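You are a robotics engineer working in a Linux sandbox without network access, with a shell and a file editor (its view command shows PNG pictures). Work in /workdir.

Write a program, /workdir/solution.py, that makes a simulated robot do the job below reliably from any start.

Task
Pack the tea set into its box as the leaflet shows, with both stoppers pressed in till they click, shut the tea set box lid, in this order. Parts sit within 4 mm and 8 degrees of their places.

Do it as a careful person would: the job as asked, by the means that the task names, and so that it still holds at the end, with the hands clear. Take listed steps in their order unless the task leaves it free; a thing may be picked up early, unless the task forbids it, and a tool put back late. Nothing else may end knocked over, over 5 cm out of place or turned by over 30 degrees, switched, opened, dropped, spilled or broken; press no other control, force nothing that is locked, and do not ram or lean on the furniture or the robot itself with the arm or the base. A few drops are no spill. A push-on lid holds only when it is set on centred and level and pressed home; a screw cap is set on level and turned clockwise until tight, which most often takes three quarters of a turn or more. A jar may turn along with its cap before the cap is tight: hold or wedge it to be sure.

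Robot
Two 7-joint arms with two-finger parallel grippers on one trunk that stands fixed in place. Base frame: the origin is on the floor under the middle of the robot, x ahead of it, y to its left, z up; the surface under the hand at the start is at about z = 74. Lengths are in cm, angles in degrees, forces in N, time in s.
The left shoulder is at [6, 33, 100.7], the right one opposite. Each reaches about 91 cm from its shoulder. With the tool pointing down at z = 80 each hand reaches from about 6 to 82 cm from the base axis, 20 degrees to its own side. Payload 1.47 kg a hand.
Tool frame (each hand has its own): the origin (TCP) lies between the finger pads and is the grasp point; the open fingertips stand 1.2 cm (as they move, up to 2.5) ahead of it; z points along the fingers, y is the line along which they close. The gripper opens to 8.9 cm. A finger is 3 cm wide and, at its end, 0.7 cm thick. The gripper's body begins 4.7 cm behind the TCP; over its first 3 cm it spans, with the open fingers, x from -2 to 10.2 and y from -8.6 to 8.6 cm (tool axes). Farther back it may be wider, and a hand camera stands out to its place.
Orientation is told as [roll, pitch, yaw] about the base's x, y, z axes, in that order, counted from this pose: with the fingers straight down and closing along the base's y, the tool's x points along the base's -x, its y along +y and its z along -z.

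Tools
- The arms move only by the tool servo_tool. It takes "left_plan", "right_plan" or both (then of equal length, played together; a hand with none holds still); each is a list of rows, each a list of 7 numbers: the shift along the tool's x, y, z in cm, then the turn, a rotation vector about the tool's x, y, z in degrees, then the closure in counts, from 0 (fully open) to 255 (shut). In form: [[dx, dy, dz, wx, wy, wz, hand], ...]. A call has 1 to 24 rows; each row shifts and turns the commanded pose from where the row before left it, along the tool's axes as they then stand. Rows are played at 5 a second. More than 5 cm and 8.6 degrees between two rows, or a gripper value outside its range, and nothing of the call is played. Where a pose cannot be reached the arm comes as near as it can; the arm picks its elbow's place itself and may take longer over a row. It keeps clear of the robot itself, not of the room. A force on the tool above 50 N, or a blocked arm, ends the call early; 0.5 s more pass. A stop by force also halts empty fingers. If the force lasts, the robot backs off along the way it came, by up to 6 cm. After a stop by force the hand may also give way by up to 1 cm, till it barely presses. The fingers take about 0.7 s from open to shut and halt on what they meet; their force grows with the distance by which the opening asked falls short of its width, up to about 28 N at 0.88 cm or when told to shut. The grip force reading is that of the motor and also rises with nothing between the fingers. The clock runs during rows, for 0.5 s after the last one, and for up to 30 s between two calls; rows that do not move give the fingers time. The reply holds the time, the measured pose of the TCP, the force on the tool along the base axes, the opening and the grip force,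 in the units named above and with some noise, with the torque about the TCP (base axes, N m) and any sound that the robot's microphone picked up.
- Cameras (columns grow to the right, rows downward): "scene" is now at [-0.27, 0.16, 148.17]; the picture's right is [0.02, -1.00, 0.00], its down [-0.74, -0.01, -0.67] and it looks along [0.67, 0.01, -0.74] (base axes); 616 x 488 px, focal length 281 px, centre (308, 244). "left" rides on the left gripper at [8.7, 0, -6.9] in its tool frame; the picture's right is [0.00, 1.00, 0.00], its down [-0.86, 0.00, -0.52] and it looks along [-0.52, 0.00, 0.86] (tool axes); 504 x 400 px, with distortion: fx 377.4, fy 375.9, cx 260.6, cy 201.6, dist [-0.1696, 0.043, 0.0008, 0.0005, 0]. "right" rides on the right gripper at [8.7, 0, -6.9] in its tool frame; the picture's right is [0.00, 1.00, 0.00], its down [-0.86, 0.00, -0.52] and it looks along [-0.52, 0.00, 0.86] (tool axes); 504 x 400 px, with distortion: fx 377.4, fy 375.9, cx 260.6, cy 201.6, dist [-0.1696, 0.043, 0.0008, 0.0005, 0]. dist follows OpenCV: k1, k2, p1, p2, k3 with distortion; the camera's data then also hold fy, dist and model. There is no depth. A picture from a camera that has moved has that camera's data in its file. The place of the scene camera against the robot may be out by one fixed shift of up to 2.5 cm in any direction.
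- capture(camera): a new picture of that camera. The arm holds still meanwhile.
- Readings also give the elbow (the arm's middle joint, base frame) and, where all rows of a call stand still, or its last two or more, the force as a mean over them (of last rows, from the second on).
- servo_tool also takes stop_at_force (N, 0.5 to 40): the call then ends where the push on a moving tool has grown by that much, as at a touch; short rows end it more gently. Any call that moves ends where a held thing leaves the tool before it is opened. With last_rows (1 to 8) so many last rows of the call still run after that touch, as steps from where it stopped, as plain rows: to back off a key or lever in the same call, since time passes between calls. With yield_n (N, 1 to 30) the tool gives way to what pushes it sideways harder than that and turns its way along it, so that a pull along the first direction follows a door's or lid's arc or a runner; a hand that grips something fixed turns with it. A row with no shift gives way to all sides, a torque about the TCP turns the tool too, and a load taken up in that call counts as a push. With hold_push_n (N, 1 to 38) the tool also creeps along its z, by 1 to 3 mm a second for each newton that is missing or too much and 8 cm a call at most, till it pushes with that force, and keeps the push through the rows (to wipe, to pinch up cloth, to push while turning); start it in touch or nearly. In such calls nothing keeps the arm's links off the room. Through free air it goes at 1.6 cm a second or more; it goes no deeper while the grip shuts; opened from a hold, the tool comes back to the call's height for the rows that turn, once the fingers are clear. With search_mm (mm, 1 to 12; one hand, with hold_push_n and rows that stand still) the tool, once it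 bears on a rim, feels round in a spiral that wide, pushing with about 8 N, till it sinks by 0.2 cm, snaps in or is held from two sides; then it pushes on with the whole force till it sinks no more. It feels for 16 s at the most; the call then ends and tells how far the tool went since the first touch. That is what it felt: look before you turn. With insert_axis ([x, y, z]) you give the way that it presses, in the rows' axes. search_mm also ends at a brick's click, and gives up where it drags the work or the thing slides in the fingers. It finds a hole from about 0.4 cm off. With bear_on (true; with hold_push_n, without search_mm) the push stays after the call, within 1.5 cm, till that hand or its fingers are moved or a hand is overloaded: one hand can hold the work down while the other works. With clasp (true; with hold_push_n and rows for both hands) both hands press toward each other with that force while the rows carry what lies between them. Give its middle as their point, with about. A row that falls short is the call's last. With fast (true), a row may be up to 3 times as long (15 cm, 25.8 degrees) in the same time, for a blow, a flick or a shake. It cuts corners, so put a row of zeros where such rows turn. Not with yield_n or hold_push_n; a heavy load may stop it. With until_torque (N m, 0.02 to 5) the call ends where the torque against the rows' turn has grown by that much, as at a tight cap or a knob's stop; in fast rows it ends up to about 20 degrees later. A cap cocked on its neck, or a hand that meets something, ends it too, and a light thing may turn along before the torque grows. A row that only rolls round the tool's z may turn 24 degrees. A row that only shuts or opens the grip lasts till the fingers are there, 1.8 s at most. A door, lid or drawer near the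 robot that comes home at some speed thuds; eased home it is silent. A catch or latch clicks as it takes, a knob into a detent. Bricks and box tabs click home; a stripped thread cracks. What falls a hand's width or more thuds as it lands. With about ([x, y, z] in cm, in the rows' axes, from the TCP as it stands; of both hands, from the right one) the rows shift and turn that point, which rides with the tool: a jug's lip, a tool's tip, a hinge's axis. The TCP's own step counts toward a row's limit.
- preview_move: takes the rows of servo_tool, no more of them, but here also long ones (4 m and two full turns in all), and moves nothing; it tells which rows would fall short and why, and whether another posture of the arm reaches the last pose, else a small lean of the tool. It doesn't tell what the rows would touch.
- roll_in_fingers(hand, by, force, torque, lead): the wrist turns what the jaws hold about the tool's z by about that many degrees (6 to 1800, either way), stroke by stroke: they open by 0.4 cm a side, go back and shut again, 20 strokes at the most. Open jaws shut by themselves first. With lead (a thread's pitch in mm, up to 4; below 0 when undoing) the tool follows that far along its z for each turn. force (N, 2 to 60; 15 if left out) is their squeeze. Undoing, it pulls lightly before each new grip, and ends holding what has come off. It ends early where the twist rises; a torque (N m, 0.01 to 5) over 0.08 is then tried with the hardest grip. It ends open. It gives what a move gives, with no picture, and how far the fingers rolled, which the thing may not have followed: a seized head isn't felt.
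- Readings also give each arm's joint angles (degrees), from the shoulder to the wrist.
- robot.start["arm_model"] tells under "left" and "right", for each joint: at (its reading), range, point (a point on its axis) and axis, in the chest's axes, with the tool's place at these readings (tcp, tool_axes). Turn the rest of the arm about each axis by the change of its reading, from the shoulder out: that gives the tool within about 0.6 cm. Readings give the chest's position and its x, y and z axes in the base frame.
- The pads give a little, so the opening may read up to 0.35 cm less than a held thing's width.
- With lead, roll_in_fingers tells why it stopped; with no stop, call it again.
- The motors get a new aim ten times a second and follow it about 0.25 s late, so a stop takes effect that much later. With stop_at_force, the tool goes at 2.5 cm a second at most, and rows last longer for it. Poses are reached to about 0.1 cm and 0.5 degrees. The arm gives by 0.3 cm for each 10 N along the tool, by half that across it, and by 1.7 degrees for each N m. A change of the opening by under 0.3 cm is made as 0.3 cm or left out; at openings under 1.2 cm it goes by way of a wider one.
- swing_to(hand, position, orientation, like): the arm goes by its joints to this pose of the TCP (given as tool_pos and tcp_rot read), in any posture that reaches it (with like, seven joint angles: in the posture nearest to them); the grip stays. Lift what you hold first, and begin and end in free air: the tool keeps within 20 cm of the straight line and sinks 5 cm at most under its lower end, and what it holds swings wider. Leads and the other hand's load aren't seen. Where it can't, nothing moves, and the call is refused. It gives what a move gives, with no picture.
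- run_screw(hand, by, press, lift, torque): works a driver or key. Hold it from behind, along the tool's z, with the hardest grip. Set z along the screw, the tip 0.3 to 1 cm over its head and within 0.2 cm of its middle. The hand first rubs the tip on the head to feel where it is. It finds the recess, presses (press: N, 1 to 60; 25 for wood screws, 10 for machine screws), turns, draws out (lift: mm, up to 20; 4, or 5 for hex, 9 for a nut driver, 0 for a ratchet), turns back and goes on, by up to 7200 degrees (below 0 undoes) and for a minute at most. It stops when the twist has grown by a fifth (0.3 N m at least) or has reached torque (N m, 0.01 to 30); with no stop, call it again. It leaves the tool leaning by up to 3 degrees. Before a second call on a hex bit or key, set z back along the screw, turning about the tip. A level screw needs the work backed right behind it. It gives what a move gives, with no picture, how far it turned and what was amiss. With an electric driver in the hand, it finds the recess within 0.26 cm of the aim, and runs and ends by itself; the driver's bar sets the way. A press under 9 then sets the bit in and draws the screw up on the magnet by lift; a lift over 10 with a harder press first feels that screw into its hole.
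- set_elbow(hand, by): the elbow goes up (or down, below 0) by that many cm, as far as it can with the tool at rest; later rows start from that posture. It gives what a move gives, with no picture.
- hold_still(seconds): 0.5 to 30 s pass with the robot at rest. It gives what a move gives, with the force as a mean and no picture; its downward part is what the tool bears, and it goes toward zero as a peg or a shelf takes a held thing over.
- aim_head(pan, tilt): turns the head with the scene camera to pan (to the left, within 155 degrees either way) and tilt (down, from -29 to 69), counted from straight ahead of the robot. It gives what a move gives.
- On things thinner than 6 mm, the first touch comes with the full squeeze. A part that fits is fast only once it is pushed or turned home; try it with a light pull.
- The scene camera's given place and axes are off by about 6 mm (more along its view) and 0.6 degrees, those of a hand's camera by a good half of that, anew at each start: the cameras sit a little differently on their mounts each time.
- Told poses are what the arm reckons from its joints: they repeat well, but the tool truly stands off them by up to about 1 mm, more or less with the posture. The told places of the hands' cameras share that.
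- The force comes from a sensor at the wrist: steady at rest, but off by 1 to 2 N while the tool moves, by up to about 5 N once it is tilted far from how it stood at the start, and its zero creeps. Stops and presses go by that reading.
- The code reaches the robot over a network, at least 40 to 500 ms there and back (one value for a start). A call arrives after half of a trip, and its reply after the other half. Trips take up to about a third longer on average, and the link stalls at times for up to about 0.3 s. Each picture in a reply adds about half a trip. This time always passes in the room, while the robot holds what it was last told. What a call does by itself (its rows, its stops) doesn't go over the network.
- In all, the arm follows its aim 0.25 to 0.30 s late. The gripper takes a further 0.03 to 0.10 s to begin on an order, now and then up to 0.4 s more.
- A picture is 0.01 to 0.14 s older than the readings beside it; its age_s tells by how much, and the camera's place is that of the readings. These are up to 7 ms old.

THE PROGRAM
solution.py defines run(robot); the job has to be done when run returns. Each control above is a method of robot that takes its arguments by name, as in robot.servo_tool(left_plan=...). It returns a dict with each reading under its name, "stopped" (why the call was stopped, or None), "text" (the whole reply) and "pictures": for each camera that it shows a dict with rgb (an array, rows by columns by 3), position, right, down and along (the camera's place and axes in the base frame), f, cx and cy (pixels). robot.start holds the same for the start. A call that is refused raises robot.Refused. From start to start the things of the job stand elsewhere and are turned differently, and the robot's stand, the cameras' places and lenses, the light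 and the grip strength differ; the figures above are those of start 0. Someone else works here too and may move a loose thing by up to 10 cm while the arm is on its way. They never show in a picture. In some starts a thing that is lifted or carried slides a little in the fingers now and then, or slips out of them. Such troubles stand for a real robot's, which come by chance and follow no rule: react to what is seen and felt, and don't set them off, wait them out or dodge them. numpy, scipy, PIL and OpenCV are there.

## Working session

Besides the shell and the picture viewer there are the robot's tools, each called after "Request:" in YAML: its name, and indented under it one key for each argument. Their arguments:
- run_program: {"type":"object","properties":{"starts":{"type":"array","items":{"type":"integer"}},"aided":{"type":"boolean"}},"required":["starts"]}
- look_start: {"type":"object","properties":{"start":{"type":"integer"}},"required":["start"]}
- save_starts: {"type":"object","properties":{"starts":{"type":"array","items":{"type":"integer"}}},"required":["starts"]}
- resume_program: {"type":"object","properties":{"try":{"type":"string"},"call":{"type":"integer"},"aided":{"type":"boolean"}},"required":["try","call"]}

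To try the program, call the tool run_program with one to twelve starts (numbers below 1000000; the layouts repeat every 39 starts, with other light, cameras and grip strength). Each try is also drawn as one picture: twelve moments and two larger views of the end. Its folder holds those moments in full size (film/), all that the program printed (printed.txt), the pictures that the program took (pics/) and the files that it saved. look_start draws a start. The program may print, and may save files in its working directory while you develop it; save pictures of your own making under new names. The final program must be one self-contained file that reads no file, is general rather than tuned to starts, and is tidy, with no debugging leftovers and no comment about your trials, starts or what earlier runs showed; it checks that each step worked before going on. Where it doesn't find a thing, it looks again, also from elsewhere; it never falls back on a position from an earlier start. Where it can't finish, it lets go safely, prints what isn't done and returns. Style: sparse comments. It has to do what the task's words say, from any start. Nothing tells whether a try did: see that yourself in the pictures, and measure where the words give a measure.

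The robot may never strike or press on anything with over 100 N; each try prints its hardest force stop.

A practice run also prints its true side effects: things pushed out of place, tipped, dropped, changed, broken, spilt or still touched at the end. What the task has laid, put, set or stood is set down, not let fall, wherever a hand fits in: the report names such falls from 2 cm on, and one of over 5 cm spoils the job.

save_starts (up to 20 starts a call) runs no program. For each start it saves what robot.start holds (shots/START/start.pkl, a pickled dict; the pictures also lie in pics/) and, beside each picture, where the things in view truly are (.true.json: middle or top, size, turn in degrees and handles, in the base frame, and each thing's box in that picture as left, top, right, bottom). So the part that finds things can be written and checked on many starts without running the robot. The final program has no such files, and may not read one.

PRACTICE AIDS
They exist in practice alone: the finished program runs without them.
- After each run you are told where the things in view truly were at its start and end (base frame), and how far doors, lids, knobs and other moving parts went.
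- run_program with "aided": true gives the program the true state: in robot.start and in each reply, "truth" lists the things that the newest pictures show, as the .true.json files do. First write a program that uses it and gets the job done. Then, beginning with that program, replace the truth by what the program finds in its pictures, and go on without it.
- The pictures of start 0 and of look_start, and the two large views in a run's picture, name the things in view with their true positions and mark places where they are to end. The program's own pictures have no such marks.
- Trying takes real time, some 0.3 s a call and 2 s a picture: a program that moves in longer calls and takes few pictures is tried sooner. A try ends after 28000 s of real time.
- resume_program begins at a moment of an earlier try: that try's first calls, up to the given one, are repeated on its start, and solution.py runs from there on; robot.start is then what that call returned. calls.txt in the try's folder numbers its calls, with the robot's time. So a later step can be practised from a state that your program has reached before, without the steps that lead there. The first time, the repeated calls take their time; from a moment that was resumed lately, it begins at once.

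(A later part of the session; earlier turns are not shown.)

```bash
cd /workdir; cat src/c_vision.py src/d_scene.py
```

```text
# ---------------------------------------------------------------- seeing

class View:
    """One picture with its camera. tone holds two tints and the log of the brightness."""

    def __init__(self, picture, balance=(0, 0)):
        self.told = frame(picture['position'])
        self.told[:3, :3] = Rotation.from_matrix(
            np.transpose([picture['right'], picture['down'], picture['along']])).as_matrix()
        self.pose = self.told
        self.focal = np.array([picture['f'], picture.get('fy', picture['f'])])
        self.centre = np.array([picture['cx'], picture['cy']]) - 0.5
        self.dist = np.array(picture.get('dist', np.zeros(5)), float)
        rgb = cv2.GaussianBlur(picture['rgb'].astype(np.float32), (0, 0), 0.8) + 10
        red, green, blue = np.log(rgb).transpose(2, 0, 1)
        self.tone = np.dstack([green - red - balance[0], green - blue - balance[1],
                               np.log(rgb.mean(2))]).astype(np.float32)
        self.size = np.array(red.shape[::-1])
        self.covered = np.zeros(red.shape, np.float32)
        self.solids = []

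    def mount(self, eye):
        self.pose = self.told @ frame(eye[:3], eye[3:6])

    def but(self, **changes):
        other = copy.copy(self)
        other.__dict__.update(changes)
        return other

    @property
    def position(self):
        return self.pose[:3, 3]

    def depth(self, points):
        return (points - self.position) @ self.pose[:3, 2]

    def scale(self, points):
        return self.focal[0] / np.maximum(self.depth(points), 1)

    def project(self, points):
        local = (points - self.position) @ self.pose[:3, :3]
        xy = local[..., :2] / np.maximum(local[..., 2:], 0.5)
        r2 = np.minimum((xy**2).sum(-1, keepdims=True), 2)
        k1, k2, p1, p2, k3 = self.dist
        skew = 2 * xy.prod(-1, keepdims=True) * [p1, p2] + (r2 + 2 * xy**2) * [p2, p1]
        return (xy * (1 + r2 * (k1 + r2 * (k2 + r2 * k3))) + skew) * self.focal + self.centre

    def point_at(self, pixels, z):
        xy = (np.reshape(pixels, (-1, 1, 2)) - self.centre) / self.focal
        xy = cv2.undistortPoints(xy, np.eye(3), self.dist)[:, 0]
        rays = np.c_[xy, np.ones(len(xy))] @ self.pose[:3, :3].T
        return self.position + rays * (z - self.position[2]) / np.minimum(rays[:, 2:], -0.05)

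    def sample(self, pixels, image=None, outside=np.nan):
        image = self.tone if image is None else image
        flat = np.ascontiguousarray(pixels, np.float32).reshape(-1, 2)
        rows = np.resize(flat, (len(flat) // 256 + 1, 256, 2)).astype(np.float32)
        values = cv2.remap(image, rows, None, cv2.INTER_LINEAR, borderValue=(outside,) * 4)
        return values.reshape((-1,) + image.shape[2:])[:len(flat)].reshape(pixels.shape[:-1] + image.shape[2:])

    def cover_balls(self, centres, radii):
        near = self.depth(centres) > radii + 0.5
        for pixel, r in zip(self.project(centres[near]), radii[near] * self.scale(centres[near])):
            cv2.circle(self.covered, tuple(pixel.astype(int).tolist()), int(r), 1, -1)

    def paint(self, points, image, value=1, grow=0):
        if self.depth(points).min() > 1:
            hull = cv2.convexHull(self.project(points).round().astype(np.int32))
            cv2.fillConvexPoly(image, hull, value)
            if grow:
                cv2.polylines(image, [hull], True, value, 2 * grow)

    def shows(self, points):
        return (self.sample(self.project(points), self.covered, 1) < 0.5) & in_sight(self.position, points, self.solids)


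def in_sight(eye, points, solids):
    clear = np.ones(points.shape[:-1], bool)
    for planes in solids:
        start = points @ planes[:, :3].T - planes[:, 3]
        end = eye @ planes[:, :3].T - planes[:, 3]
        share = start / (start - end + 1e-9)
        enter = np.where(start > 0, np.where(end > 0, 2, share), 0).max(-1)
        leave = np.where(end > 0, share, 1).min(-1)
        clear &= enter >= leave
    return clear


def step_size(difference):
    return norm(difference * [2.5, 2.0, 1.0])


def silhouette(view, kind, pose, n=56):
    """Edge samples of the part's outline as this view sees it, in the part's frame."""
    pixels = view.project(apply(pose, kind.cloud))
    hull = cv2.convexHull(pixels.astype(np.float32), clockwise=True, returnPoints=False)[:, 0]
    hull = np.r_[hull, hull[0]]
    run = np.r_[0, np.cumsum(norm(np.diff(pixels[hull], axis=0)))]
    at = (np.arange(n) + 0.5) * run[-1] / n
    i = np.searchsorted(run, at) - 1
    a, b = kind.cloud[hull[i]], kind.cloud[hull[i + 1]]
    points = a + (b - a) * ((at - run[i]) / (run[i + 1] - run[i]))[:, None]
    real = norm(points[:, :2]) < np.interp(points[:, 2], kind.z, kind.r) + 0.05 if kind.round else (
        np.hypot(points[:, 1], points[:, 2] - 1.5) > 1.4)
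    return np.stack([points, (b - a) / norm(b - a)[:, None]], 1)[real]


def on_screen(view, edges, pose):
    """Pixels and outward normals of edge samples, for one pose or a stack of them."""
    pixels = view.project(apply(pose, edges[:, 0]))
    along = view.project(apply(pose, edges[:, 0] + 0.01 * edges[:, 1])) - pixels
    return pixels, along[..., ::-1] * [-1, 1] / (norm(along)[..., None] + 1e-9)


def contrast(view, pixels, normals, reach):
    return np.nan_to_num(step_size(view.sample(pixels - reach * normals) - view.sample(pixels + reach * normals)))


def find_edges(view, edges, pose, span, brighter_outside=False):
    """For each sample, where within span cm of it the picture has a step."""
    points = apply(pose, edges[:, 0])
    pixels, normals = on_screen(view, edges, pose)
    reach = max(2.0, span * float(np.median(view.scale(points))))
    offsets = np.arange(-np.ceil(2 * reach) - 3, np.ceil(2 * reach) + 4) / 2
    lines = view.sample(pixels[:, None] + normals[:, None] * offsets[:, None])
    change = lines[:, 4:] - lines[:, :-4]
    strength = np.nan_to_num(change[..., 2] if brighter_outside else step_size(change))
    offsets = offsets[2:-2]
    peak = (strength[:, 1:-1] >= strength[:, 2:]) & (strength[:, 1:-1] > strength[:, :-2])
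    merit = peak * np.minimum(strength[:, 1:-1], 0.3) * np.exp(-0.7 * (offsets[1:-1] / reach)**2)
    best, rows = merit.argmax(1) + 1, np.arange(len(edges))
    before, top, after = (strength[rows, best + k] for k in (-1, 0, 1))
    offset = offsets[best] + 0.25 * (before - after) / np.minimum(before - 2 * top + after, -1e-6)
    shown = view.shows(points)
    found = shown & (merit.max(1) > 0) & (top > 0.04)
    return edges[found, 0], (pixels + normals * offset[:, None])[found], normals[found], shown.sum()


def misfit(view, pose, found):
    points, pixels, normals, _ = found
    return ((view.project(apply(pose, points)) - pixels) * normals).sum(1)


def adjust(residuals, x, spread, softness):
    """Robust least squares; spread tells how far each unknown is expected to be from zero."""
    free = np.flatnonzero(spread)
    for _ in range(3):
        r = residuals(x)
        J = np.transpose([(residuals(x + 0.01 * np.eye(len(x))[i]) - r) / 0.01 for i in free])
        weighted = J.T / (1 + (r / softness)**2) / softness**2 / 4
        prior = np.asarray(spread, float)[free]**-2
        x = x.copy()
        x[free] -= np.linalg.solve(weighted @ J + np.diag(prior), weighted @ r + prior * x[free])
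    return x


def fit(view, edges_at, pose, spread, spans, brighter_outside=False, axes=None):
    """Move a pose onto the picture's edges. Gives the pose and the share of edges that agree.

    spread holds three shifts and three turns, along the given axes or those of the pose.
    """
    basis = frame(pose[:3, 3])
    basis[:3, :3] = (pose if axes is None else axes)[:3, :3]
    offset = inverse(basis) @ pose

    def moved(x):
        return basis @ frame(x[:3], x[3:]) @ offset

    x = np.zeros(6)
    for span in spans:
        found = find_edges(view, edges_at(moved(x)), moved(x), span, brighter_outside)
        if len(found[0]) < 8:
            return pose, 0.0
        softness = max(0.5, 0.25 * span * float(view.scale(moved(x)[:3, 3])))
        x = adjust(lambda y: misfit(view, moved(y), found), x, spread, softness)
    tolerance = max(0.9, 0.07 * float(view.scale(moved(x)[:3, 3])))
    return moved(x), float((np.abs(misfit(view, moved(x), found)) < tolerance).sum() / max(found[3], 16))


def fit_part(view, kind, pose, spread, spans, marks=False, axes=None):
    def edges_at(T):
        return np.r_[silhouette(view, kind, T), kind.inner, kind.marks if marks else NO_EDGES]
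    return fit(view, edges_at, pose, spread, spans, axes=axes)


def turn_of(view, kind, pose):
    """The pose turned so that the part's marks lie on edges, and how clear a match that is."""
    turns = np.arange(0, kind.period, 2.0)
    poses = pose @ np.array([frame(turn=a) for a in turns])
    pixels, normals = on_screen(view, kind.marks, poses)
    reach = max(1.2, 0.08 * float(view.scale(pose[:3, 3])))
    shown = view.shows(apply(poses, kind.marks[:, 0]))
    if kind is POT_LID:
        hole = view.sample(pixels.mean(1))[:, 2]
        around = view.sample(pixels + 1.5 * reach * normals)[..., 2]
        score = np.nan_to_num(np.sort(around, 1)[:, 1] - hole) * shown.all(1)
    else:
        score = (np.minimum(contrast(view, pixels, normals, reach) / 0.3, 1) * shown).mean(1)
    score = ndimage.gaussian_filter1d(score, 1, mode='wrap')
    best = score.argmax()
    rival = score[np.abs(wrap(turns - turns[best], kind.period)) > 20].max()
    return poses[best], float(score[best] - rival)


def coloured(tone, colour, table):
    """Which samples have this colour, given the brightness of the table around them."""
    measures = bearing(tone) % 360, norm(tone[..., :2]), tone[..., 2] - table
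    return np.any([np.all([(low <= value) & (value < high) for value, (low, high) in zip(measures, ranges)], 0)
                   for ranges in COLOURS[colour]], 0)


def likeness(view, kind, pose):
    """How much the picture looks like this kind at this pose, and the share of its outline in view."""
    edges = silhouette(view, kind, pose)
    pixels, normals = on_screen(view, edges, pose)
    shown = view.shows(apply(pose, edges[:, 0]))
    if shown.sum() < 12:
        return 0.0, 0.0
    pixels, normals, scale = pixels[shown], normals[shown], float(view.scale(pose[:3, 3]))

    def crisp(pixels, normals):
        across, along = (contrast(view, pixels, d, max(1.5, 0.08 * scale)) for d in (normals, normals[:, ::-1] * [-1, 1]))
        return np.clip((across - along) / 0.1, 0, 1).mean()

    def around(*distances):
        return np.nan_to_num(view.sample(pixels[:, None] + normals[:, None] * np.c_[list(distances)] * scale), nan=4.0)

    inside, outside = around(-0.2, -0.4, -0.6), around(max(0.3, 3.5 / scale))
    table = np.percentile(around(1.0, 1.5)[..., 2], 65)
    heart = view.sample(view.project(apply(pose, circle(*kind.heart[:2], 16))))
    runs_on = coloured(outside, kind.colour, inside[..., 2].mean() + 0.4 if kind.colour == 'black' else table)
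    sharp = crisp(pixels, normals)
    signs = np.array([sharp, crisp(*on_screen(view, kind.inner, pose)) if kind.rings else sharp,
                      coloured(inside, kind.colour, table).mean(), 1 - runs_on.mean(),
                      (norm(outside[..., :2]) < 0.1).mean(), coloured(heart, kind.heart[2], table).mean()])
    return float(np.prod((0.1 + 0.9 * signs)**[0.75, 0.15, 0.3, 0.6, 0.25, 0.35])), shown.mean()


def blobs(view):
    """(kind, pose) for each patch of colour that could be a part on the table."""
    tone = cv2.GaussianBlur(view.tone, (0, 0), 1.2)
    scale = float(view.scale(view.point_at(view.centre, TABLE)[0]))
    shrink = max(1.0, scale / 2)
    small = cv2.resize(np.clip(40 * tone[..., 2], 0, 255).astype(np.uint8), None, fx=1 / shrink, fy=1 / shrink)
    table = cv2.resize(cv2.medianBlur(small, 29), tuple(view.size.tolist())) / 40
    found = []
    for colour in dict.fromkeys(kind.patch[0] for kind in KINDS):
        mask = coloured(tone, colour, table) & (view.covered == 0)
        mask = cv2.morphologyEx(mask.astype(np.uint8), cv2.MORPH_OPEN, np.ones((3, 3)))
        mask = cv2.morphologyEx(mask, cv2.MORPH_CLOSE, np.ones((int(0.4 * scale) | 1,) * 2))
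        holes, count = ndimage.label(mask == 0)
        mask[(np.bincount(holes.ravel(), minlength=count + 1) < 22 * scale**2)[holes]] = 1
        depth = cv2.GaussianBlur(cv2.distanceTransform(np.pad(mask, 1), cv2.DIST_L2, 5)[1:-1, 1:-1], (0, 0), 1.5)
        peaks = np.argwhere((depth == ndimage.maximum_filter(depth, int(2 * scale))) & (depth > 0.5 * scale)
                            & (depth < 6 * scale))
        labels, taken = ndimage.label(mask)[0], []
        for row, column in sorted(peaks.tolist(), key=lambda p: -depth[p[0], p[1]]):
            point, turn = view.point_at([column, row], TABLE + 1.8)[0], 0.0
            if colour == 'bamboo':
                patch = view.point_at(np.argwhere(labels == labels[row, column])[::5, ::-1], TABLE + 1)
                if len(patch) < 5 or norm(np.ptp(patch, axis=0)) > 18:
                    continue
                point, turn = patch.mean(0), bearing(np.linalg.eigh(np.cov(patch[:, :2].T))[1][:, 1])
            if view.shows(point[None])[0] and all(norm(point - other) > 2.0 for other in taken):
                taken.append(point)
                found += [(kind, frame([*view.point_at(view.project(point), TABLE + kind.patch[1])[0, :2], TABLE], turn))
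                          for kind in KINDS if kind.patch[0] == colour]
    return found


def search(view, edges, pose, reach, width, turns=(0,), brighter_outside=False):
    """The pose on a grid around the given one whose edges lie on the strongest steps."""
    shifts = np.arange(-reach, reach + 1e-6, 1.2 * width)
    poses = pose @ np.array([frame((x, y, 0), a) for x, y, a in grid(shifts, shifts, turns)])
    pixels, normals = on_screen(view, edges[view.shows(apply(pose, edges[:, 0]))], poses)
    normals = normals * max(2.0, width * float(view.scale(pose[:3, 3])))
    change = view.sample(pixels + normals) - view.sample(pixels - normals)
    score = np.clip(np.nan_to_num(change[..., 2] if brighter_outside else step_size(change)), -0.1, 0.3)
    return poses[score.sum(1).argmax()]


@dataclass
class Sighting:
    kind: Kind
    pose: np.ndarray
    score: float
    shown: float


def judge(view, guesses):
    """Sightings for those of the guesses (kind, pose on the table) that the picture bears out."""
    sightings = []
    for kind, pose in guesses:
        pose = search(view, np.r_[silhouette(view, kind, pose, 32), kind.inner[::2]], pose, 1.3, 0.16,
                      (0,) if kind.round else (-5, 0, 5))
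        if likeness(view, kind, pose)[0] > 0.15:
            pose, agree = fit_part(view, kind, pose, (1, 1, 0, 0, 0, 0 if kind.round else 10), (0.3, 0.2, 0.15))
            score, shown = likeness(view, kind, pose)
            score *= np.sqrt(agree) * min(1, shown / 0.7) * FAINT.get(kind, 1)
            if shown > 0.55 and score > 0.3:
                sightings.append(Sighting(kind, pose, score, shown))
    return sightings


def detect(view, sightings):
    """The sightings in one list for each thing, the likeliest first."""
    groups, taken = [], np.zeros(view.covered.shape, np.uint8)
    for one in sorted(sightings, key=lambda s: -s.score - 0.12 * s.kind.radius - 0.3 * (s.kind is BLACK_CADDY and s.score > 0.48)):
        rivals = [group for group in groups
                  if norm((group[0].pose - one.pose)[:2, 3]) < 0.85 * (group[0].kind.radius + one.kind.radius)]
        points = apply(one.pose, one.kind.cloud)
        if rivals:
            if all(other.kind is not one.kind for other in rivals[0]) and one.kind.colour == rivals[0][0].kind.colour:
                rivals[0].append(one)
        elif one.score > 0.42 and view.sample(view.project(points), taken, 0).mean() < 0.5:
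            groups.append([one])
            view.paint(points, taken)
    return groups


def foam_edges(view, box):
    """The pockets and the foam's border, which a wall hides where the camera looks over it."""
    walls = WALL_EDGES.copy()
    toward = apply(inverse(box), view.position) - walls[:, 0]
    walls[(toward * np.cross(walls[:, 1], UP)).sum(1) < 0, 0, 2] = RIM
    return np.r_[BOX_EDGES, walls]


def find_pockets(view, box, reach):
    """The box's pose from the pockets in its foam, and the share of their edges that agree."""
    box = search(view, BOX_EDGES[::3], box, reach, 0.35, (-2, 0, 2) if reach > 2 else (0,), True)
    return fit(view, lambda _: BOX_EDGES, box, (1, 1, 0.3, 0, 0, 2), (0.8, 0.4, 0.2), True)


def fit_mount(views, boxes):
    """How the camera sits on its hand, and the box's pose, from where several views have the box."""
    found = [find_edges(view, BOX_EDGES, box, 0.15, True) for view, box in zip(views, boxes)]
    start = frame([*boxes[-1][:2, 3], TABLE], yaw_of(boxes[-1]))

    def placed(x):
        for view in views:
            view.mount(x)
        return start @ frame((x[6], x[7], 0), x[8])

    def residuals(x):
        box = placed(x)
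        return np.concatenate([misfit(view, box, edges) for view, edges in zip(views, found)])

    x = np.zeros(9)
    for softness in (30, 5, 1, 0.6):
        x = adjust(residuals, x, np.array([0.3] * 3 + [0.3] * 3 + [2, 2, 2]) * max(1, softness / 2), softness)
    return x[:6], placed(x)


# ---------------------------------------------------------------- the scene from the head

def box_solids(box, angle):
    """What of the box blocks the view."""
    lid, length, wall = lid_frame(box, angle), 2 * HALF_Y, 0.45
    across, deep = (-HALF_X, HALF_X), (0, LID_DEPTH)
    return [cuboid(box, across, (-HALF_Y, HALF_Y), (0, FOAM - 0.7)),
            cuboid(lid, across, (0, length), (LID_DEPTH - wall, LID_DEPTH)),
            cuboid(lid, across, (0, wall), deep), cuboid(lid, across, (length - wall, length), deep),
            cuboid(lid, (-HALF_X, wall - HALF_X), (0, length), deep),
            cuboid(lid, (HALF_X - wall, HALF_X), (0, length), deep)]


def box_corners(box, angle):
    return (apply(box, grid((-HALF_X, HALF_X), (-HALF_Y, HALF_Y), (0, RIM))),
            apply(lid_frame(box, angle), grid((-HALF_X, HALF_X), (0, 2 * HALF_Y), (0, LID_DEPTH))))


def box_coloured(view):
    tone = view.tone
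    return ((tone[..., 0] < -0.45) | (tone[..., 1] > 0.5)) & (tone[..., 2] > 3.4)


def box_drawn(view, box, angle):
    drawn = np.zeros(view.covered.shape, np.uint8)
    for corners in box_corners(box, angle):
        view.paint(corners, drawn)
    return drawn > 0


def find_lid(view, box):
    """At which of its resting angles the lid stands."""
    votes = np.where(box_coloured(view), 1, -1)
    return max((0, LID_POISED, LID_OPEN), key=lambda angle: votes[box_drawn(view, box, angle)].sum())


def find_box(view):
    """The pose at which the open box best covers the picture's red and yellow, and how well."""
    labels, count = ndimage.label(ndimage.binary_opening(box_coloured(view), iterations=2))
    yellow = np.bincount(labels[view.tone[..., 1] > 0.6], minlength=count + 2)[1:]
    red = np.bincount(labels[view.tone[..., 0] < -0.6], minlength=count + 2)[1:]
    mask = ndimage.binary_fill_holes(labels == np.minimum(10 * yellow, red).argmax() + 1)
    if not mask.any():
        return frame(), 0.0
    middle = view.point_at(np.argwhere(mask).mean(0)[::-1], TABLE + 8)[0]

    def mismatch(x):
        drawn = box_drawn(view, frame((x[0], x[1], TABLE), x[2]), LID_OPEN)
        return -np.count_nonzero(mask & drawn) / np.count_nonzero(mask | drawn)

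    seeds = [np.array([middle[0] + 7 * sin(a), middle[1] - 7 * cos(a), a]) for a in range(0, 360, 30)]
    best = min((minimize(mismatch, x, method='Nelder-Mead',
                         options=dict(initial_simplex=x + np.diag([4, 4, 12, 0])[:, :3], xatol=0.1, fatol=0.002))
                for x in seeds), key=lambda result: result.fun)
    return frame((*best.x[:2], TABLE), best.x[2]), -best.fun


def find_table(view, box):
    """Where the table ends toward the robot and on the left."""
    def darkening(points, columns):
        light = np.median(view.sample(view.project(points), outside=0)[:, 2].reshape(-1, columns), 1)
        return ((light[:-4] - light[4:]) * (light[4:] > 0)).argmax() + 2

    xs, ys = np.arange(box[0, 3] - 10, 12, -0.5), np.arange(box[1, 3] + 22, box[1, 3] + 65, 0.5)
    front = xs[darkening(grid(xs, np.linspace(-40, 35, 40), [TABLE]), 40)]
    return front, ys[darkening(grid(ys, front + np.linspace(2, 25, 20), [TABLE])[:, [1, 0, 2]], 20)]


def find_leaflet(view, box, back):
    """The leaflet that stands along the table's back: with its y toward the wall."""
    edges = outline(LEAFLET, 2)
    best = np.array([back - 13, box[1, 3], -90])
    for steps in ((np.arange(-5, 4.1), np.arange(-62, 63), (-3, 0, 3)), [np.arange(-1.5, 1.6, 0.5)] * 3):
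        options = best + grid(*steps)
        poses = np.array([frame((x, y, TABLE), a) for x, y, a in options])
        pixels, normals = on_screen(view, edges, poses)
        inside, outside = view.sample(pixels - 1.5 * normals), view.sample(pixels + 1.5 * normals)
        step = np.clip(inside[..., 2] - outside[..., 2], -0.05, 0.2) * (norm(inside[..., :2]) < 0.15)
        step[(norm(inside[..., :2]) > 0.4) | (norm(outside[..., :2]) > 0.4)] = 0.03
        best = options[np.nan_to_num(step).mean(1).argmax()]
    return frame((*best[:2], TABLE), best[2])
```

```bash
cd /workdir; cat src/e_world.py src/f_plan.py
```

```text
# ---------------------------------------------------------------- what is known of the table

class World:
    SHAPE = (100, 150)
    CORNER = np.array([15, -75])

    def __init__(self):
        self.box, self.angle, self.parts = frame(), LID_OPEN, []
        self.lid_in_doubt = False
        self.mirages = []       # (kind, place) where the fingers found nothing
        self.cells = grid(*map(np.arange, self.SHAPE), [TABLE]) + [*self.CORNER, 0]
        self.seen = np.zeros(len(self.cells))
        self.bare = np.zeros(len(self.cells), bool)
        self.clutter = np.full(self.SHAPE, 99.0)

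    def furnish(self, scene):
        self.front, self.left = find_table(scene, self.box)
        back = self.front + TABLE_DEPTH
        self.leaflet = find_leaflet(scene, self.box, back)
        # The strip beyond the leaflet, where other leaflets stand, is kept clear as well.
        along = (-22, 90) if self.leaflet[1, 3] < self.box[1, 3] else (-90, 22)
        self.standing = [cuboid(self.leaflet @ frame(LEAFLET[0] * [0, 1, 0], (-30, 0, 0)), along, (-0.7, 20), (0, 31.5))]
        self.room = [cuboid(frame(), (self.front, back), (-150, self.left), (0, TABLE)),
                     cuboid(frame(), (back - 1, 200), (-200, 200), (0, 250))]

    def solids(self):
        return box_solids(self.box, self.angle) + self.standing

    def on_table(self, points, margin=0.0):
        """Whether points lie on the open table, off the box and the leaflet."""
        local, behind = apply(inverse(self.box), points), apply(inverse(self.leaflet), points)
        return ((points[..., 0] > self.front + margin) & (points[..., 0] < self.front + TABLE_DEPTH - 4)
                & (points[..., 1] < self.left - margin) & (points[..., 1] > self.box[1, 3] - 62)
                & ((np.abs(local[..., 0]) > HALF_X + margin) | (np.abs(local[..., 1]) > HALF_Y + margin))
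                & ((np.abs(behind[..., 0]) > 21) | (behind[..., 1] < -9 - margin)))

    def loose(self, kind=None):
        return [part for part in self.parts if part.seat is None and kind in (None, part.kind)]

    def filling(self, seat):
        return next((part for part in self.parts if part.seat is seat), None)

    def missing(self):
        return Counter(seat.kind for seat in SEATS) - Counter(part.kind for part in self.parts if part.sure)

    def seat_pose(self, seat):
        host = next((s for s in SEATS if s.kind is seat.host), None)
        return (self.seat_pose(host) if host else self.box) @ frame(seat.at)

    def set_box(self, box):
        for part in self.parts:
            if part.seat:
                part.pose = box @ inverse(self.box) @ part.pose
        self.box = box

    def gaps(self, centres, radii, others, ignore=None):
        """For each set of balls, its least distance from anything in the room."""
        rim = [cuboid(self.box, x, y, (0, RIM)) for x, y in (
            ((-HALF_X, HALF_X), (-HALF_Y, 0.4 - HALF_Y)), ((-HALF_X, 0.4 - HALF_X), (-HALF_Y, HALF_Y)),
            ((HALF_X - 0.4, HALF_X), (-HALF_Y, HALF_Y)))]
        foam = cuboid(self.box, (-HALF_X, HALF_X), (-HALF_Y, HALF_Y), (0, FOAM))
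        gap = np.full(centres.shape[:-1], np.inf)
        for planes in self.solids()[1:] + self.room + rim + [foam]:
            d = np.maximum(centres @ planes[:, :3].T - planes[:, 3], 0)
            gap = np.minimum(gap, np.einsum('...i,...i', d, d))
        gap = np.sqrt(gap)
        low = centres[..., 2] - radii < TABLE + 15
        points = centres[low]
        index = np.clip((points[:, :2] - self.CORNER).round().astype(int), 0, np.subtract(self.SHAPE, 1))
        near = np.hypot(self.clutter[tuple(index.T)], np.maximum(points[:, 2] - TABLE - 4.6, 0))
        for part in self.parts:
            for x, r, _, top in part.kind.columns if part is not ignore else ():
                d = points - apply(part.pose, (x, 0, top))
                near = np.minimum(near, np.hypot(np.maximum(np.hypot(d[:, 0], d[:, 1]) - r, 0), np.maximum(d[:, 2], 0)))
        gap[low] = np.minimum(gap[low], near)
        lower, upper = centres.min((0, 1)), centres.max((0, 1))
        for ball in others[norm(others[:, :3] - np.clip(others[:, :3], lower, upper)) < others[:, 3] + 10]:
            d = centres - ball[:3]
            gap = np.minimum(gap, np.sqrt(np.einsum('...i,...i', d, d)) - ball[3])
        return (gap - radii).min(-1)

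    def in_view(self, view, cells):
        """Whether a part at each of these places would show well."""
        shown = view.depth(cells) < 48
        for offset in circle(2.2, 1.5, 4):
            shown[shown] = view.shows(cells[shown] + offset)
        return shown

    def note(self, view):
        """Enter what a picture shows: the parts on the table, and where it is bare."""
        guesses = [(kind, pose) for kind, pose in blobs(view) if self.on_table(pose[:3, 3]) and view.depth(pose[:3, 3]) < 50]
        guesses += [(part.kind, part.pose) for part in self.loose() if self.on_table(part.at) and self.in_view(view, part.at[None])[0]]
        sightings = [one for one in judge(view, guesses) if self.on_table(one.pose[:3, 3], 0.5)
                     and all(kind is not one.kind or norm(at - one.pose[:3, 3]) > 1.5 for kind, at in self.mirages)]
        found = []
        for group in detect(view, sightings):
            best = group[0]
            part = min((p for p in self.loose() if p not in found), key=lambda p: norm(p.at - best.pose[:3, 3]), default=None)
            if part is None or norm(part.at - best.pose[:3, 3]) > 2.5:
                if (best.shown < 0.85 and best.score < 0.7) or (best.score < 0.6 and not self.missing()[best.kind]):
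                    continue
                part = Part(best.kind, best.pose)
                self.parts.append(part)
            self.update(part, view, group)
            found.append(part)
        self.seen += self.in_view(view, self.cells)
        for part in self.loose():
            if part not in found and self.on_table(part.at) and self.in_view(view, part.at[None])[0]:
                part.trust -= 0.25
                gone = view.scale(part.at) > 0.4 * part.weight and likeness(view, part.kind, part.pose)[0] < 0.12
                if gone or part.trust < 0:
                    self.forget(part, 14 if part.sure else 0)
        self.bare |= view.shows(self.cells) & (norm(view.sample(view.project(self.cells))[:, :2]) < 0.09)
        for part in self.loose():
            for x, r, _, top in part.kind.columns:
                self.bare |= norm(self.cells - apply(part.pose, (x, 0, 0))) < r + 1.5 + 0.5 * top
        taken = ndimage.binary_opening((self.on_table(self.cells, 1.5) & ~self.bare).reshape(self.SHAPE), np.ones((3, 3)))
        taken[0, 0] = True
        self.clutter = np.maximum(ndimage.distance_transform_edt(~taken) - 1, 0)

    def update(self, part, view, sightings):
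        weight = max(one.shown for one in sightings)**2 * float(view.scale(part.at))
        for one in sightings:
            part.votes[one.kind] = part.votes.get(one.kind, 0) + one.score * weight**2
        kind = max(part.votes, key=part.votes.get)
        pose, score = next(((one.pose, one.score) for one in sightings if one.kind is kind), (None, 0))
        if pose is None:
            part.trust -= 0.25
            return
        if kind is not part.kind or norm(pose[:3, 3] - part.at) > 1.0:
            part.kind, part.trust, part.weight, part.turn_weight = kind, 0, 0, 0
        part.trust = min(part.trust + score - 0.3, 1.5)
        if weight > 0.8 * part.weight:
            part.pose, part.weight = frame(pose[:3, 3], yaw_of(pose if kind is SCOOP else part.pose)), weight
        if len(kind.marks):
            turned, clarity = turn_of(view, kind, pose)
            if clarity * weight > part.turn_weight:
                part.pose, part.turn_weight = frame(part.at, yaw_of(turned)), clarity * weight

    def forget(self, part, radius):
        """The part is not where it was: the table around has to be looked at again."""
        if part in self.parts:
            self.parts.remove(part)
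        self.seen[norm((self.cells - part.at)[:, :2]) < radius] = 0

    def free_spots(self, kind, part):
        """Places on the table with room for this kind, the roomiest and nearest first."""
        free = self.bare & self.on_table(self.cells, 1) & (self.seen >= 1)
        for other in self.parts:
            for x, r, _, _ in other.kind.columns if other is not part else ():
                free &= norm((self.cells - apply(other.pose, (x, 0, 0)))[:, :2]) > r
        local = apply(inverse(self.box), self.cells)
        free &= (np.abs(local[:, 0]) > HALF_X + 3) | (local[:, 1] < -HALF_Y - 3) | (local[:, 1] > 30)
        room = ndimage.distance_transform_edt(free.reshape(self.SHAPE)).ravel() - np.abs(kind.hull[:, 0]).max()
        cost = 0.25 * np.maximum(self.cells[:, 0] - 55, 0) + 0.03 * norm(self.cells - part.at) - np.minimum(room, 4)
        spots = []
        for i in np.flatnonzero(room > 1.5)[np.argsort(cost[room > 1.5])]:
            if len(spots) < 14 and all(norm(self.cells[i] - spot) > 9 for spot in spots):
                spots.append(self.cells[i])
        return spots


# ---------------------------------------------------------------- planning

HOVER, TAB_GAPE = 4.0, 4.8
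TILTS = np.array([0, 12, 24, 36, 48, 60, -12.0])
TRUNK = np.array([(x, y, z, 8) for x, y in ((6, 33), (6, -33), (2, 0)) for z in (78, 88, 98)], float)


def hand_balls(opening, load):
    """The hand with what it holds, and with the leeway that each of its pieces needs."""
    balls = np.r_[finger_balls(opening), BODY_BALLS]
    balls[:, 3] += np.clip(0.12 * (-1 - balls[:, 2]), 0, 1)
    return np.r_[balls, np.c_[apply(load.pose, load.kind.hull), np.full(len(load.kind.hull), 0.05)]] if load else balls


def grip_state(kind, pose, heading, tilt):
    """Tool states at which the pads bear on the part at the height of its contact."""
    s, c = np.abs(sin(tilt)) + 1e-6, cos(tilt)
    h = np.maximum(kind.contact - kind.tips, 1.2 * s)
    x = np.minimum(h / (2 * s) - 1.5, 0) * np.sign(tilt)
    z = tip_ahead(kind.width) - np.where(h < 3 * s, h / 2, h - 1.5 * s) / c
    states = np.c_[np.zeros((len(tilt), 3)), heading, tilt]
    R = tool_frame(states)
    return shifted(states, apply(pose, (0, 0, kind.contact)) - R[:, :3, 0] * x[:, None] - R[:, :3, 2] * z[:, None])


@dataclass
class Way:
    """How one arm takes a part and where it brings it."""
    cost: float
    arm: Arm
    kind: Kind
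    take: np.ndarray
    put: np.ndarray
    short: float                # how far over its place the part has to be let go


@dataclass
class LidMove:
    """A pinch on the sides of the lid's tab, about which the lid pivots as it is led."""
    cost: float
    arm: Arm
    stance: np.ndarray          # heading against the box, and the tab's place across the pad
    angles: np.ndarray
    tilts: np.ndarray

    def state(self, box, angle):
        order = np.argsort(self.angles)
        options = np.array([[*self.stance, np.interp(angle, self.angles[order], self.tilts[order])]])
        return self.arm.chain.unwound(pinch_states(box, angle, options)[0])

    def reversed(self):
        return replace(self, angles=self.angles[::-1], tilts=self.tilts[::-1])


def pinch_states(box, angle, options):
    states = np.c_[np.zeros((len(options), 3)), yaw_of(box) + options[:, 0], options[:, 2]]
    R = tool_frame(states)
    return shifted(states, apply(lid_frame(box, angle), TAB) - R[:, :3, 0] * options[:, 1:2]
                   - R[:, :3, 2] * (tip_ahead(TAB_WIDTH) - 0.5))


def lazy_path(length, passable, budget):
    """A short path from node 0 to node 1, for which only so many edges are tried."""
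    length, known = length + 0.8, {}
    while len(known) < budget:
        before, path = dijkstra(length, indices=0, return_predecessors=True)[1], [1]
        while path[0] > 0:
            path.insert(0, int(before[path[0]]))
        if path[0] < 0:
            break
        for i, j in itertools.pairwise(path):
            if (i, j) not in known:
                known[i, j] = passable(i, j)
            if not known[i, j]:
                for node in (i, j):
                    longer = length[node] > 0.7 * length[i, j]
                    length[node, longer] += 0.05
                    length[longer, node] += 0.05
                length[i, j] = np.inf
                break
        else:
            return path
    return None


def grips_of(part):
    return (SCOOP, SCOOP_ASKEW) if part.kind is SCOOP else (part.kind,)


class Planner:
    def __init__(self, world, arms):
        self.world, self.arms = world, arms
        self.parked = {arm: arm.balls(arm.posture_at(arm.home)) for arm in arms}
        self.holds = {}         # the arms that hold the lid, with the room they take up
        self.setbacks = []      # (arm, state) at which something went wrong
        self.random = np.random.default_rng(0)

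    def robot_balls(self, arm):
        return np.vstack([TRUNK] + [taken for other, taken in {**self.parked, **self.holds}.items() if other is not arm])

    def hand_room(self, arm, poses, opening, load, ignore=None):
        balls = hand_balls(opening, load)
        return self.world.gaps(apply(poses, balls[:, :3]), balls[:, 3], self.robot_balls(arm), ignore)

    def link_room(self, arm, joints):
        return self.world.gaps(*arm.chain.balls(joints), self.robot_balls(arm)[len(TRUNK):]) - 1

    def room(self, arm, states, opening, load=None, ignore=None, least=0.0):
        """The clearance at each state, negative where it collides or is out of reach."""
        gap = self.hand_room(arm, tool_frame(states), opening, load, ignore)
        free = np.flatnonzero(gap > least)
        if len(free):
            joints, reached = arm.chain.solve(states[free])
            gap[free] = np.where(reached, np.minimum(gap[free], self.link_room(arm, joints)), -1)
        return gap

    def route(self, arm, goal):
        """Postures from where the arm is to the goal, with a free swing from each to the next."""
        ends = np.array([arm.state, arm.chain.unwound(goal)])
        stops = [arm.posture, arm.posture_at(ends[1])]

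        def clearance(joints, poses):
            return np.minimum(self.hand_room(arm, poses, arm.opening, arm.load), self.link_room(arm, joints))

        end_poses = np.array([stop[1] for stop in stops])
        slack = clearance(np.array([stop[0] for stop in stops]), end_poses) - 0.15

        def needed(poses):
            away = norm(((poses[:, None] - end_poses) * [4, 4, 4, 1]).reshape(len(poses), 2, 16))
            return np.minimum((slack + 0.15 * away).min(1), 1.5)

        def free(a, b):
            joints, poses = arm.chain.sweep(a, b)
            path = poses[:, :3, 3]
            return (norm(path - np.linspace(path[0], path[-1], len(path))).max() < 17
                    and path[:, 2].min() > min(path[0, 2], path[-1, 2]) - 4
                    and (clearance(joints, poses) > needed(poses)).all())

        if free(*stops):
            return stops[1:]
        lid = cuboid(lid_frame(self.world.box, self.world.angle), (-HALF_X - 5, HALF_X + 5), (-9, 2 * HALF_Y + 4), (0, LID_DEPTH))
        for count, shyness in ((150, 0.1), (300, 0.03), (0, 0), (500, 0)):
            states = np.vstack([self.waypoints(ends, count, arm.load is not None), *arm.trail[-12:] * (arm.load is None)])
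            states = states[self.room(arm, states, arm.opening, arm.load) > needed(tool_frame(states))]
            nodes = stops + list(zip(arm.chain.solve(states)[0], tool_frame(states)) if len(states) else ())
            joints, places = np.array([node[0] for node in nodes]), np.r_[ends, states][:, :3]
            length = np.abs(joints[:, None] - joints).max(2) + 0.02 * norm(places[:, None] - places)
            length += 20 * ~np.array([in_sight(place, places, [lid]) for place in places])
            # A load is carried low, where a slip does least harm.
            height = np.maximum(places[:, 2] - ends[0, 2] - 1, 0) * shyness * (arm.load is not None)
            if path := lazy_path(length * (1 + height[:, None] + height), lambda i, j: free(nodes[i], nodes[j]), 300 + count):
                return [nodes[k] for k in path[1:]]
        raise Mishap('no free way for the hand')

    def waypoints(self, ends, count, level):
        share = self.random.random((count, 1))
        turned = np.clip(share + self.random.normal(0, 0.6, (count, 1)), 0, 1)
        nodes = ends[0] + np.c_[share, share, share, turned, turned] * (ends[1] - ends[0])
        noise = self.random.normal(size=(count, 5)) * self.random.choice([3, 8, 18], (count, 1))
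        noise[:, 2] = np.abs(noise[:, 2]) * self.random.choice([0.2, 1.3], count)
        nodes += noise * [1, 1, 1, 2, 0 if level else 1]
        near = [move for end in ends for d in (1.5, 3, 5, 9, 15, 24, 34) for move in (shifted(end, UP * d), backed_off(end, d))]
        return np.r_[nodes[nodes[:, 0] > 24], near]

    def grips(self, arm, kind, pose, part, may_drop):
        """For each heading and tilt: the tool state, its cost, and how far it has to stay above."""
        options = grid(list(kind.askew), TILTS)
        states = arm.chain.unwound(grip_state(kind, pose, yaw_of(pose) + options[:, 0], options[:, 1]))
        cost, short = np.zeros((2, len(states)))
        for height in (HOVER, 2.5, 1.2, 0.6, 0.3, 0):
            alive = np.flatnonzero(np.isfinite(cost) & (short == 0))
            if len(alive):
                gap = self.room(arm, shifted(states[alive], UP * height), kind.gape, ignore=part)
                stop = (gap <= 0.08) & (height < 0.5) & may_drop
                short[alive[stop]] = height + 0.3
                cost[alive] += np.where(stop | (gap > 0.08), -0.3 * np.clip(gap, 0, 1.5), np.inf)
        wrist = norm(backed_off(states, 24.7)[:, :3] - arm.chain.shoulder)
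        twist = np.abs(states[:, 3] - arm.chain.azimuth(states))
        cost += (0.025 * np.abs(options[:, 1]) + 2 * short + 0.08 * np.maximum(wrist - 58, 0)
                 + 0.02 * np.maximum(twist - 130, 0))
        for other, state in self.setbacks:
            cost += 3 * (other is arm) * (norm((states - state) * [1, 1, 1, 0.1, 0.15]) < 3.5)
        shape = (-1, len(TILTS))
        return states.reshape(*shape, 5), cost.reshape(shape), short.reshape(shape)

    def way(self, part, target, arms, kind=None):
        """The best way to bring the part to the target pose in one grip, or None."""
        kind, ways = kind or part.kind, []
        askew = np.array(kind.askew)
        mismatch = np.where(wrap(askew[:, None] - askew, kind.period or 15) == 0, 0, np.inf)
        for arm in arms:
            takes, taking, _ = self.grips(arm, kind, part.pose, part, False)
            if np.isfinite(taking).any():
                puts, putting, short = self.grips(arm, kind, target, part, kind not in STOPPERS)
                away = np.abs(takes - arm.state)
                taking += 0.002 * away[..., 3] + 0.3 * (away[..., 3:].max(-1) > 8) + 0.4 * (norm(arm.state - arm.home) < 5)
                cost = taking[:, None] + putting + mismatch[..., None] + 0.003 * np.abs(takes[:, None, :, 3] - puts[..., 3])
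                a, b, t = np.unravel_index(cost.argmin(), cost.shape)
                if np.isfinite(cost[a, b, t]):
                    ways.append(Way(cost[a, b, t], arm, kind, takes[a, t], puts[b, t], short[b, t]))
        return min(ways, key=lambda way: way.cost, default=None)

    def taking_cost(self, part, arms):
        return min(self.grips(arm, kind, part.pose, part, False)[1].min() + 3 * (kind is SCOOP_ASKEW)
                   for arm in arms for kind in grips_of(part))

    def staging(self, part, arms, seat):
        """A place on the table to which these arms can bring the part, and from which it can be packed."""
        world = self.world
        for kind in grips_of(part):
            takers = [arm for arm in arms if np.isfinite(self.grips(arm, kind, part.pose, part, False)[1]).any()]
            turns = range(0, kind.period, 45) or [0]
            for spot, turn in itertools.product(world.free_spots(kind, part) if takers else (), turns):
                target = frame(spot, yaw_of(world.box) + turn)
                if all(norm(state[:2] - spot[:2]) > 4 for _, state in self.setbacks) and self.way(part, target, takers, kind):
                    with self.supposing(LID_OPEN, {}):
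                        was, part.pose = part.pose, target
                        onward = self.way(part, world.seat_pose(seat), self.arms)
                        part.pose = was
                    if onward:
                        return target, kind
        return None

    @contextmanager
    def supposing(self, angle, holds):
        before = self.world.angle, self.holds
        self.world.angle, self.holds = angle, holds
        try:
            yield
        finally:
            self.world.angle, self.holds = before

    def lid_move(self, arms, start, end):
        """The best way for one of these arms to lead the lid from one angle to another, or None."""
        tilts, angles = np.arange(-20, 91, 4), np.linspace(start, end, 10)
        options, change = grid((90, -90), (-1.2, -0.95, -0.5, 0, 0.5, 0.95), tilts), np.abs(tilts[:, None] - tilts)
        moves = []
        for arm in arms:
            history, costs = [], options[:, 1].reshape(-1, len(tilts))**4
            for angle in angles:
                states = arm.chain.unwound(pinch_states(self.world.box, angle, options))
                with self.supposing(angle, {}):
                    gap = self.room(arm, states, TAB_GAPE)
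                    if angle in (start, end):
                        gap[self.room(arm, backed_off(states, HOVER), TAB_GAPE) < 0.1] = -1
                reach = np.maximum(norm(backed_off(states, 24.7)[:, :3] - arm.chain.shoulder) - 58, 0)
                here = np.where(gap > 0.12, 0.015 * reach - 0.3 * np.minimum(gap, 0.5), np.inf).reshape(costs.shape)
                total = costs[:, None, :] + np.where(change < 13, 0.003 * change**2, np.inf)
                history.append(total.argmin(2))
                costs = total.min(2) + here
            if np.isfinite(costs).any():
                row, column = np.unravel_index(costs.argmin(), costs.shape)
                columns = [column]
                for choice in history[:0:-1]:
                    columns.insert(0, choice[row, columns[0]])
                moves.append(LidMove(costs.min(), arm, options[row * len(tilts), :2], angles, tilts[columns]))
        return min(moves, key=lambda move: move.cost, default=None)

    def lid_moves(self, arms, end):
        """Moves after which one of these arms has the lid at this angle; it may change hands where it is poised."""
        start = self.world.angle
        if direct := self.lid_move(arms, start, end):
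            return [direct]
        relay = [self.lid_move(self.arms, start, LID_POISED), self.lid_move(arms, LID_POISED, end)]
        return relay if all(relay) else []

    def lowerings(self):
        """Ways to get the lid out of the way: its moves, the angle, and the arms that stay busy with it."""
        for arms, angle in [(self.arms, LID_POISED)] + [([arm], angle) for arm in self.arms for angle in (20, 45)]:
            if moves := self.lid_moves(arms, angle):
                arm = moves[-1].arm
                holds = {arm: arm.balls(arm.posture_at(moves[-1].state(self.world.box, angle)))}
                yield moves, angle, {} if angle == LID_POISED else holds
```

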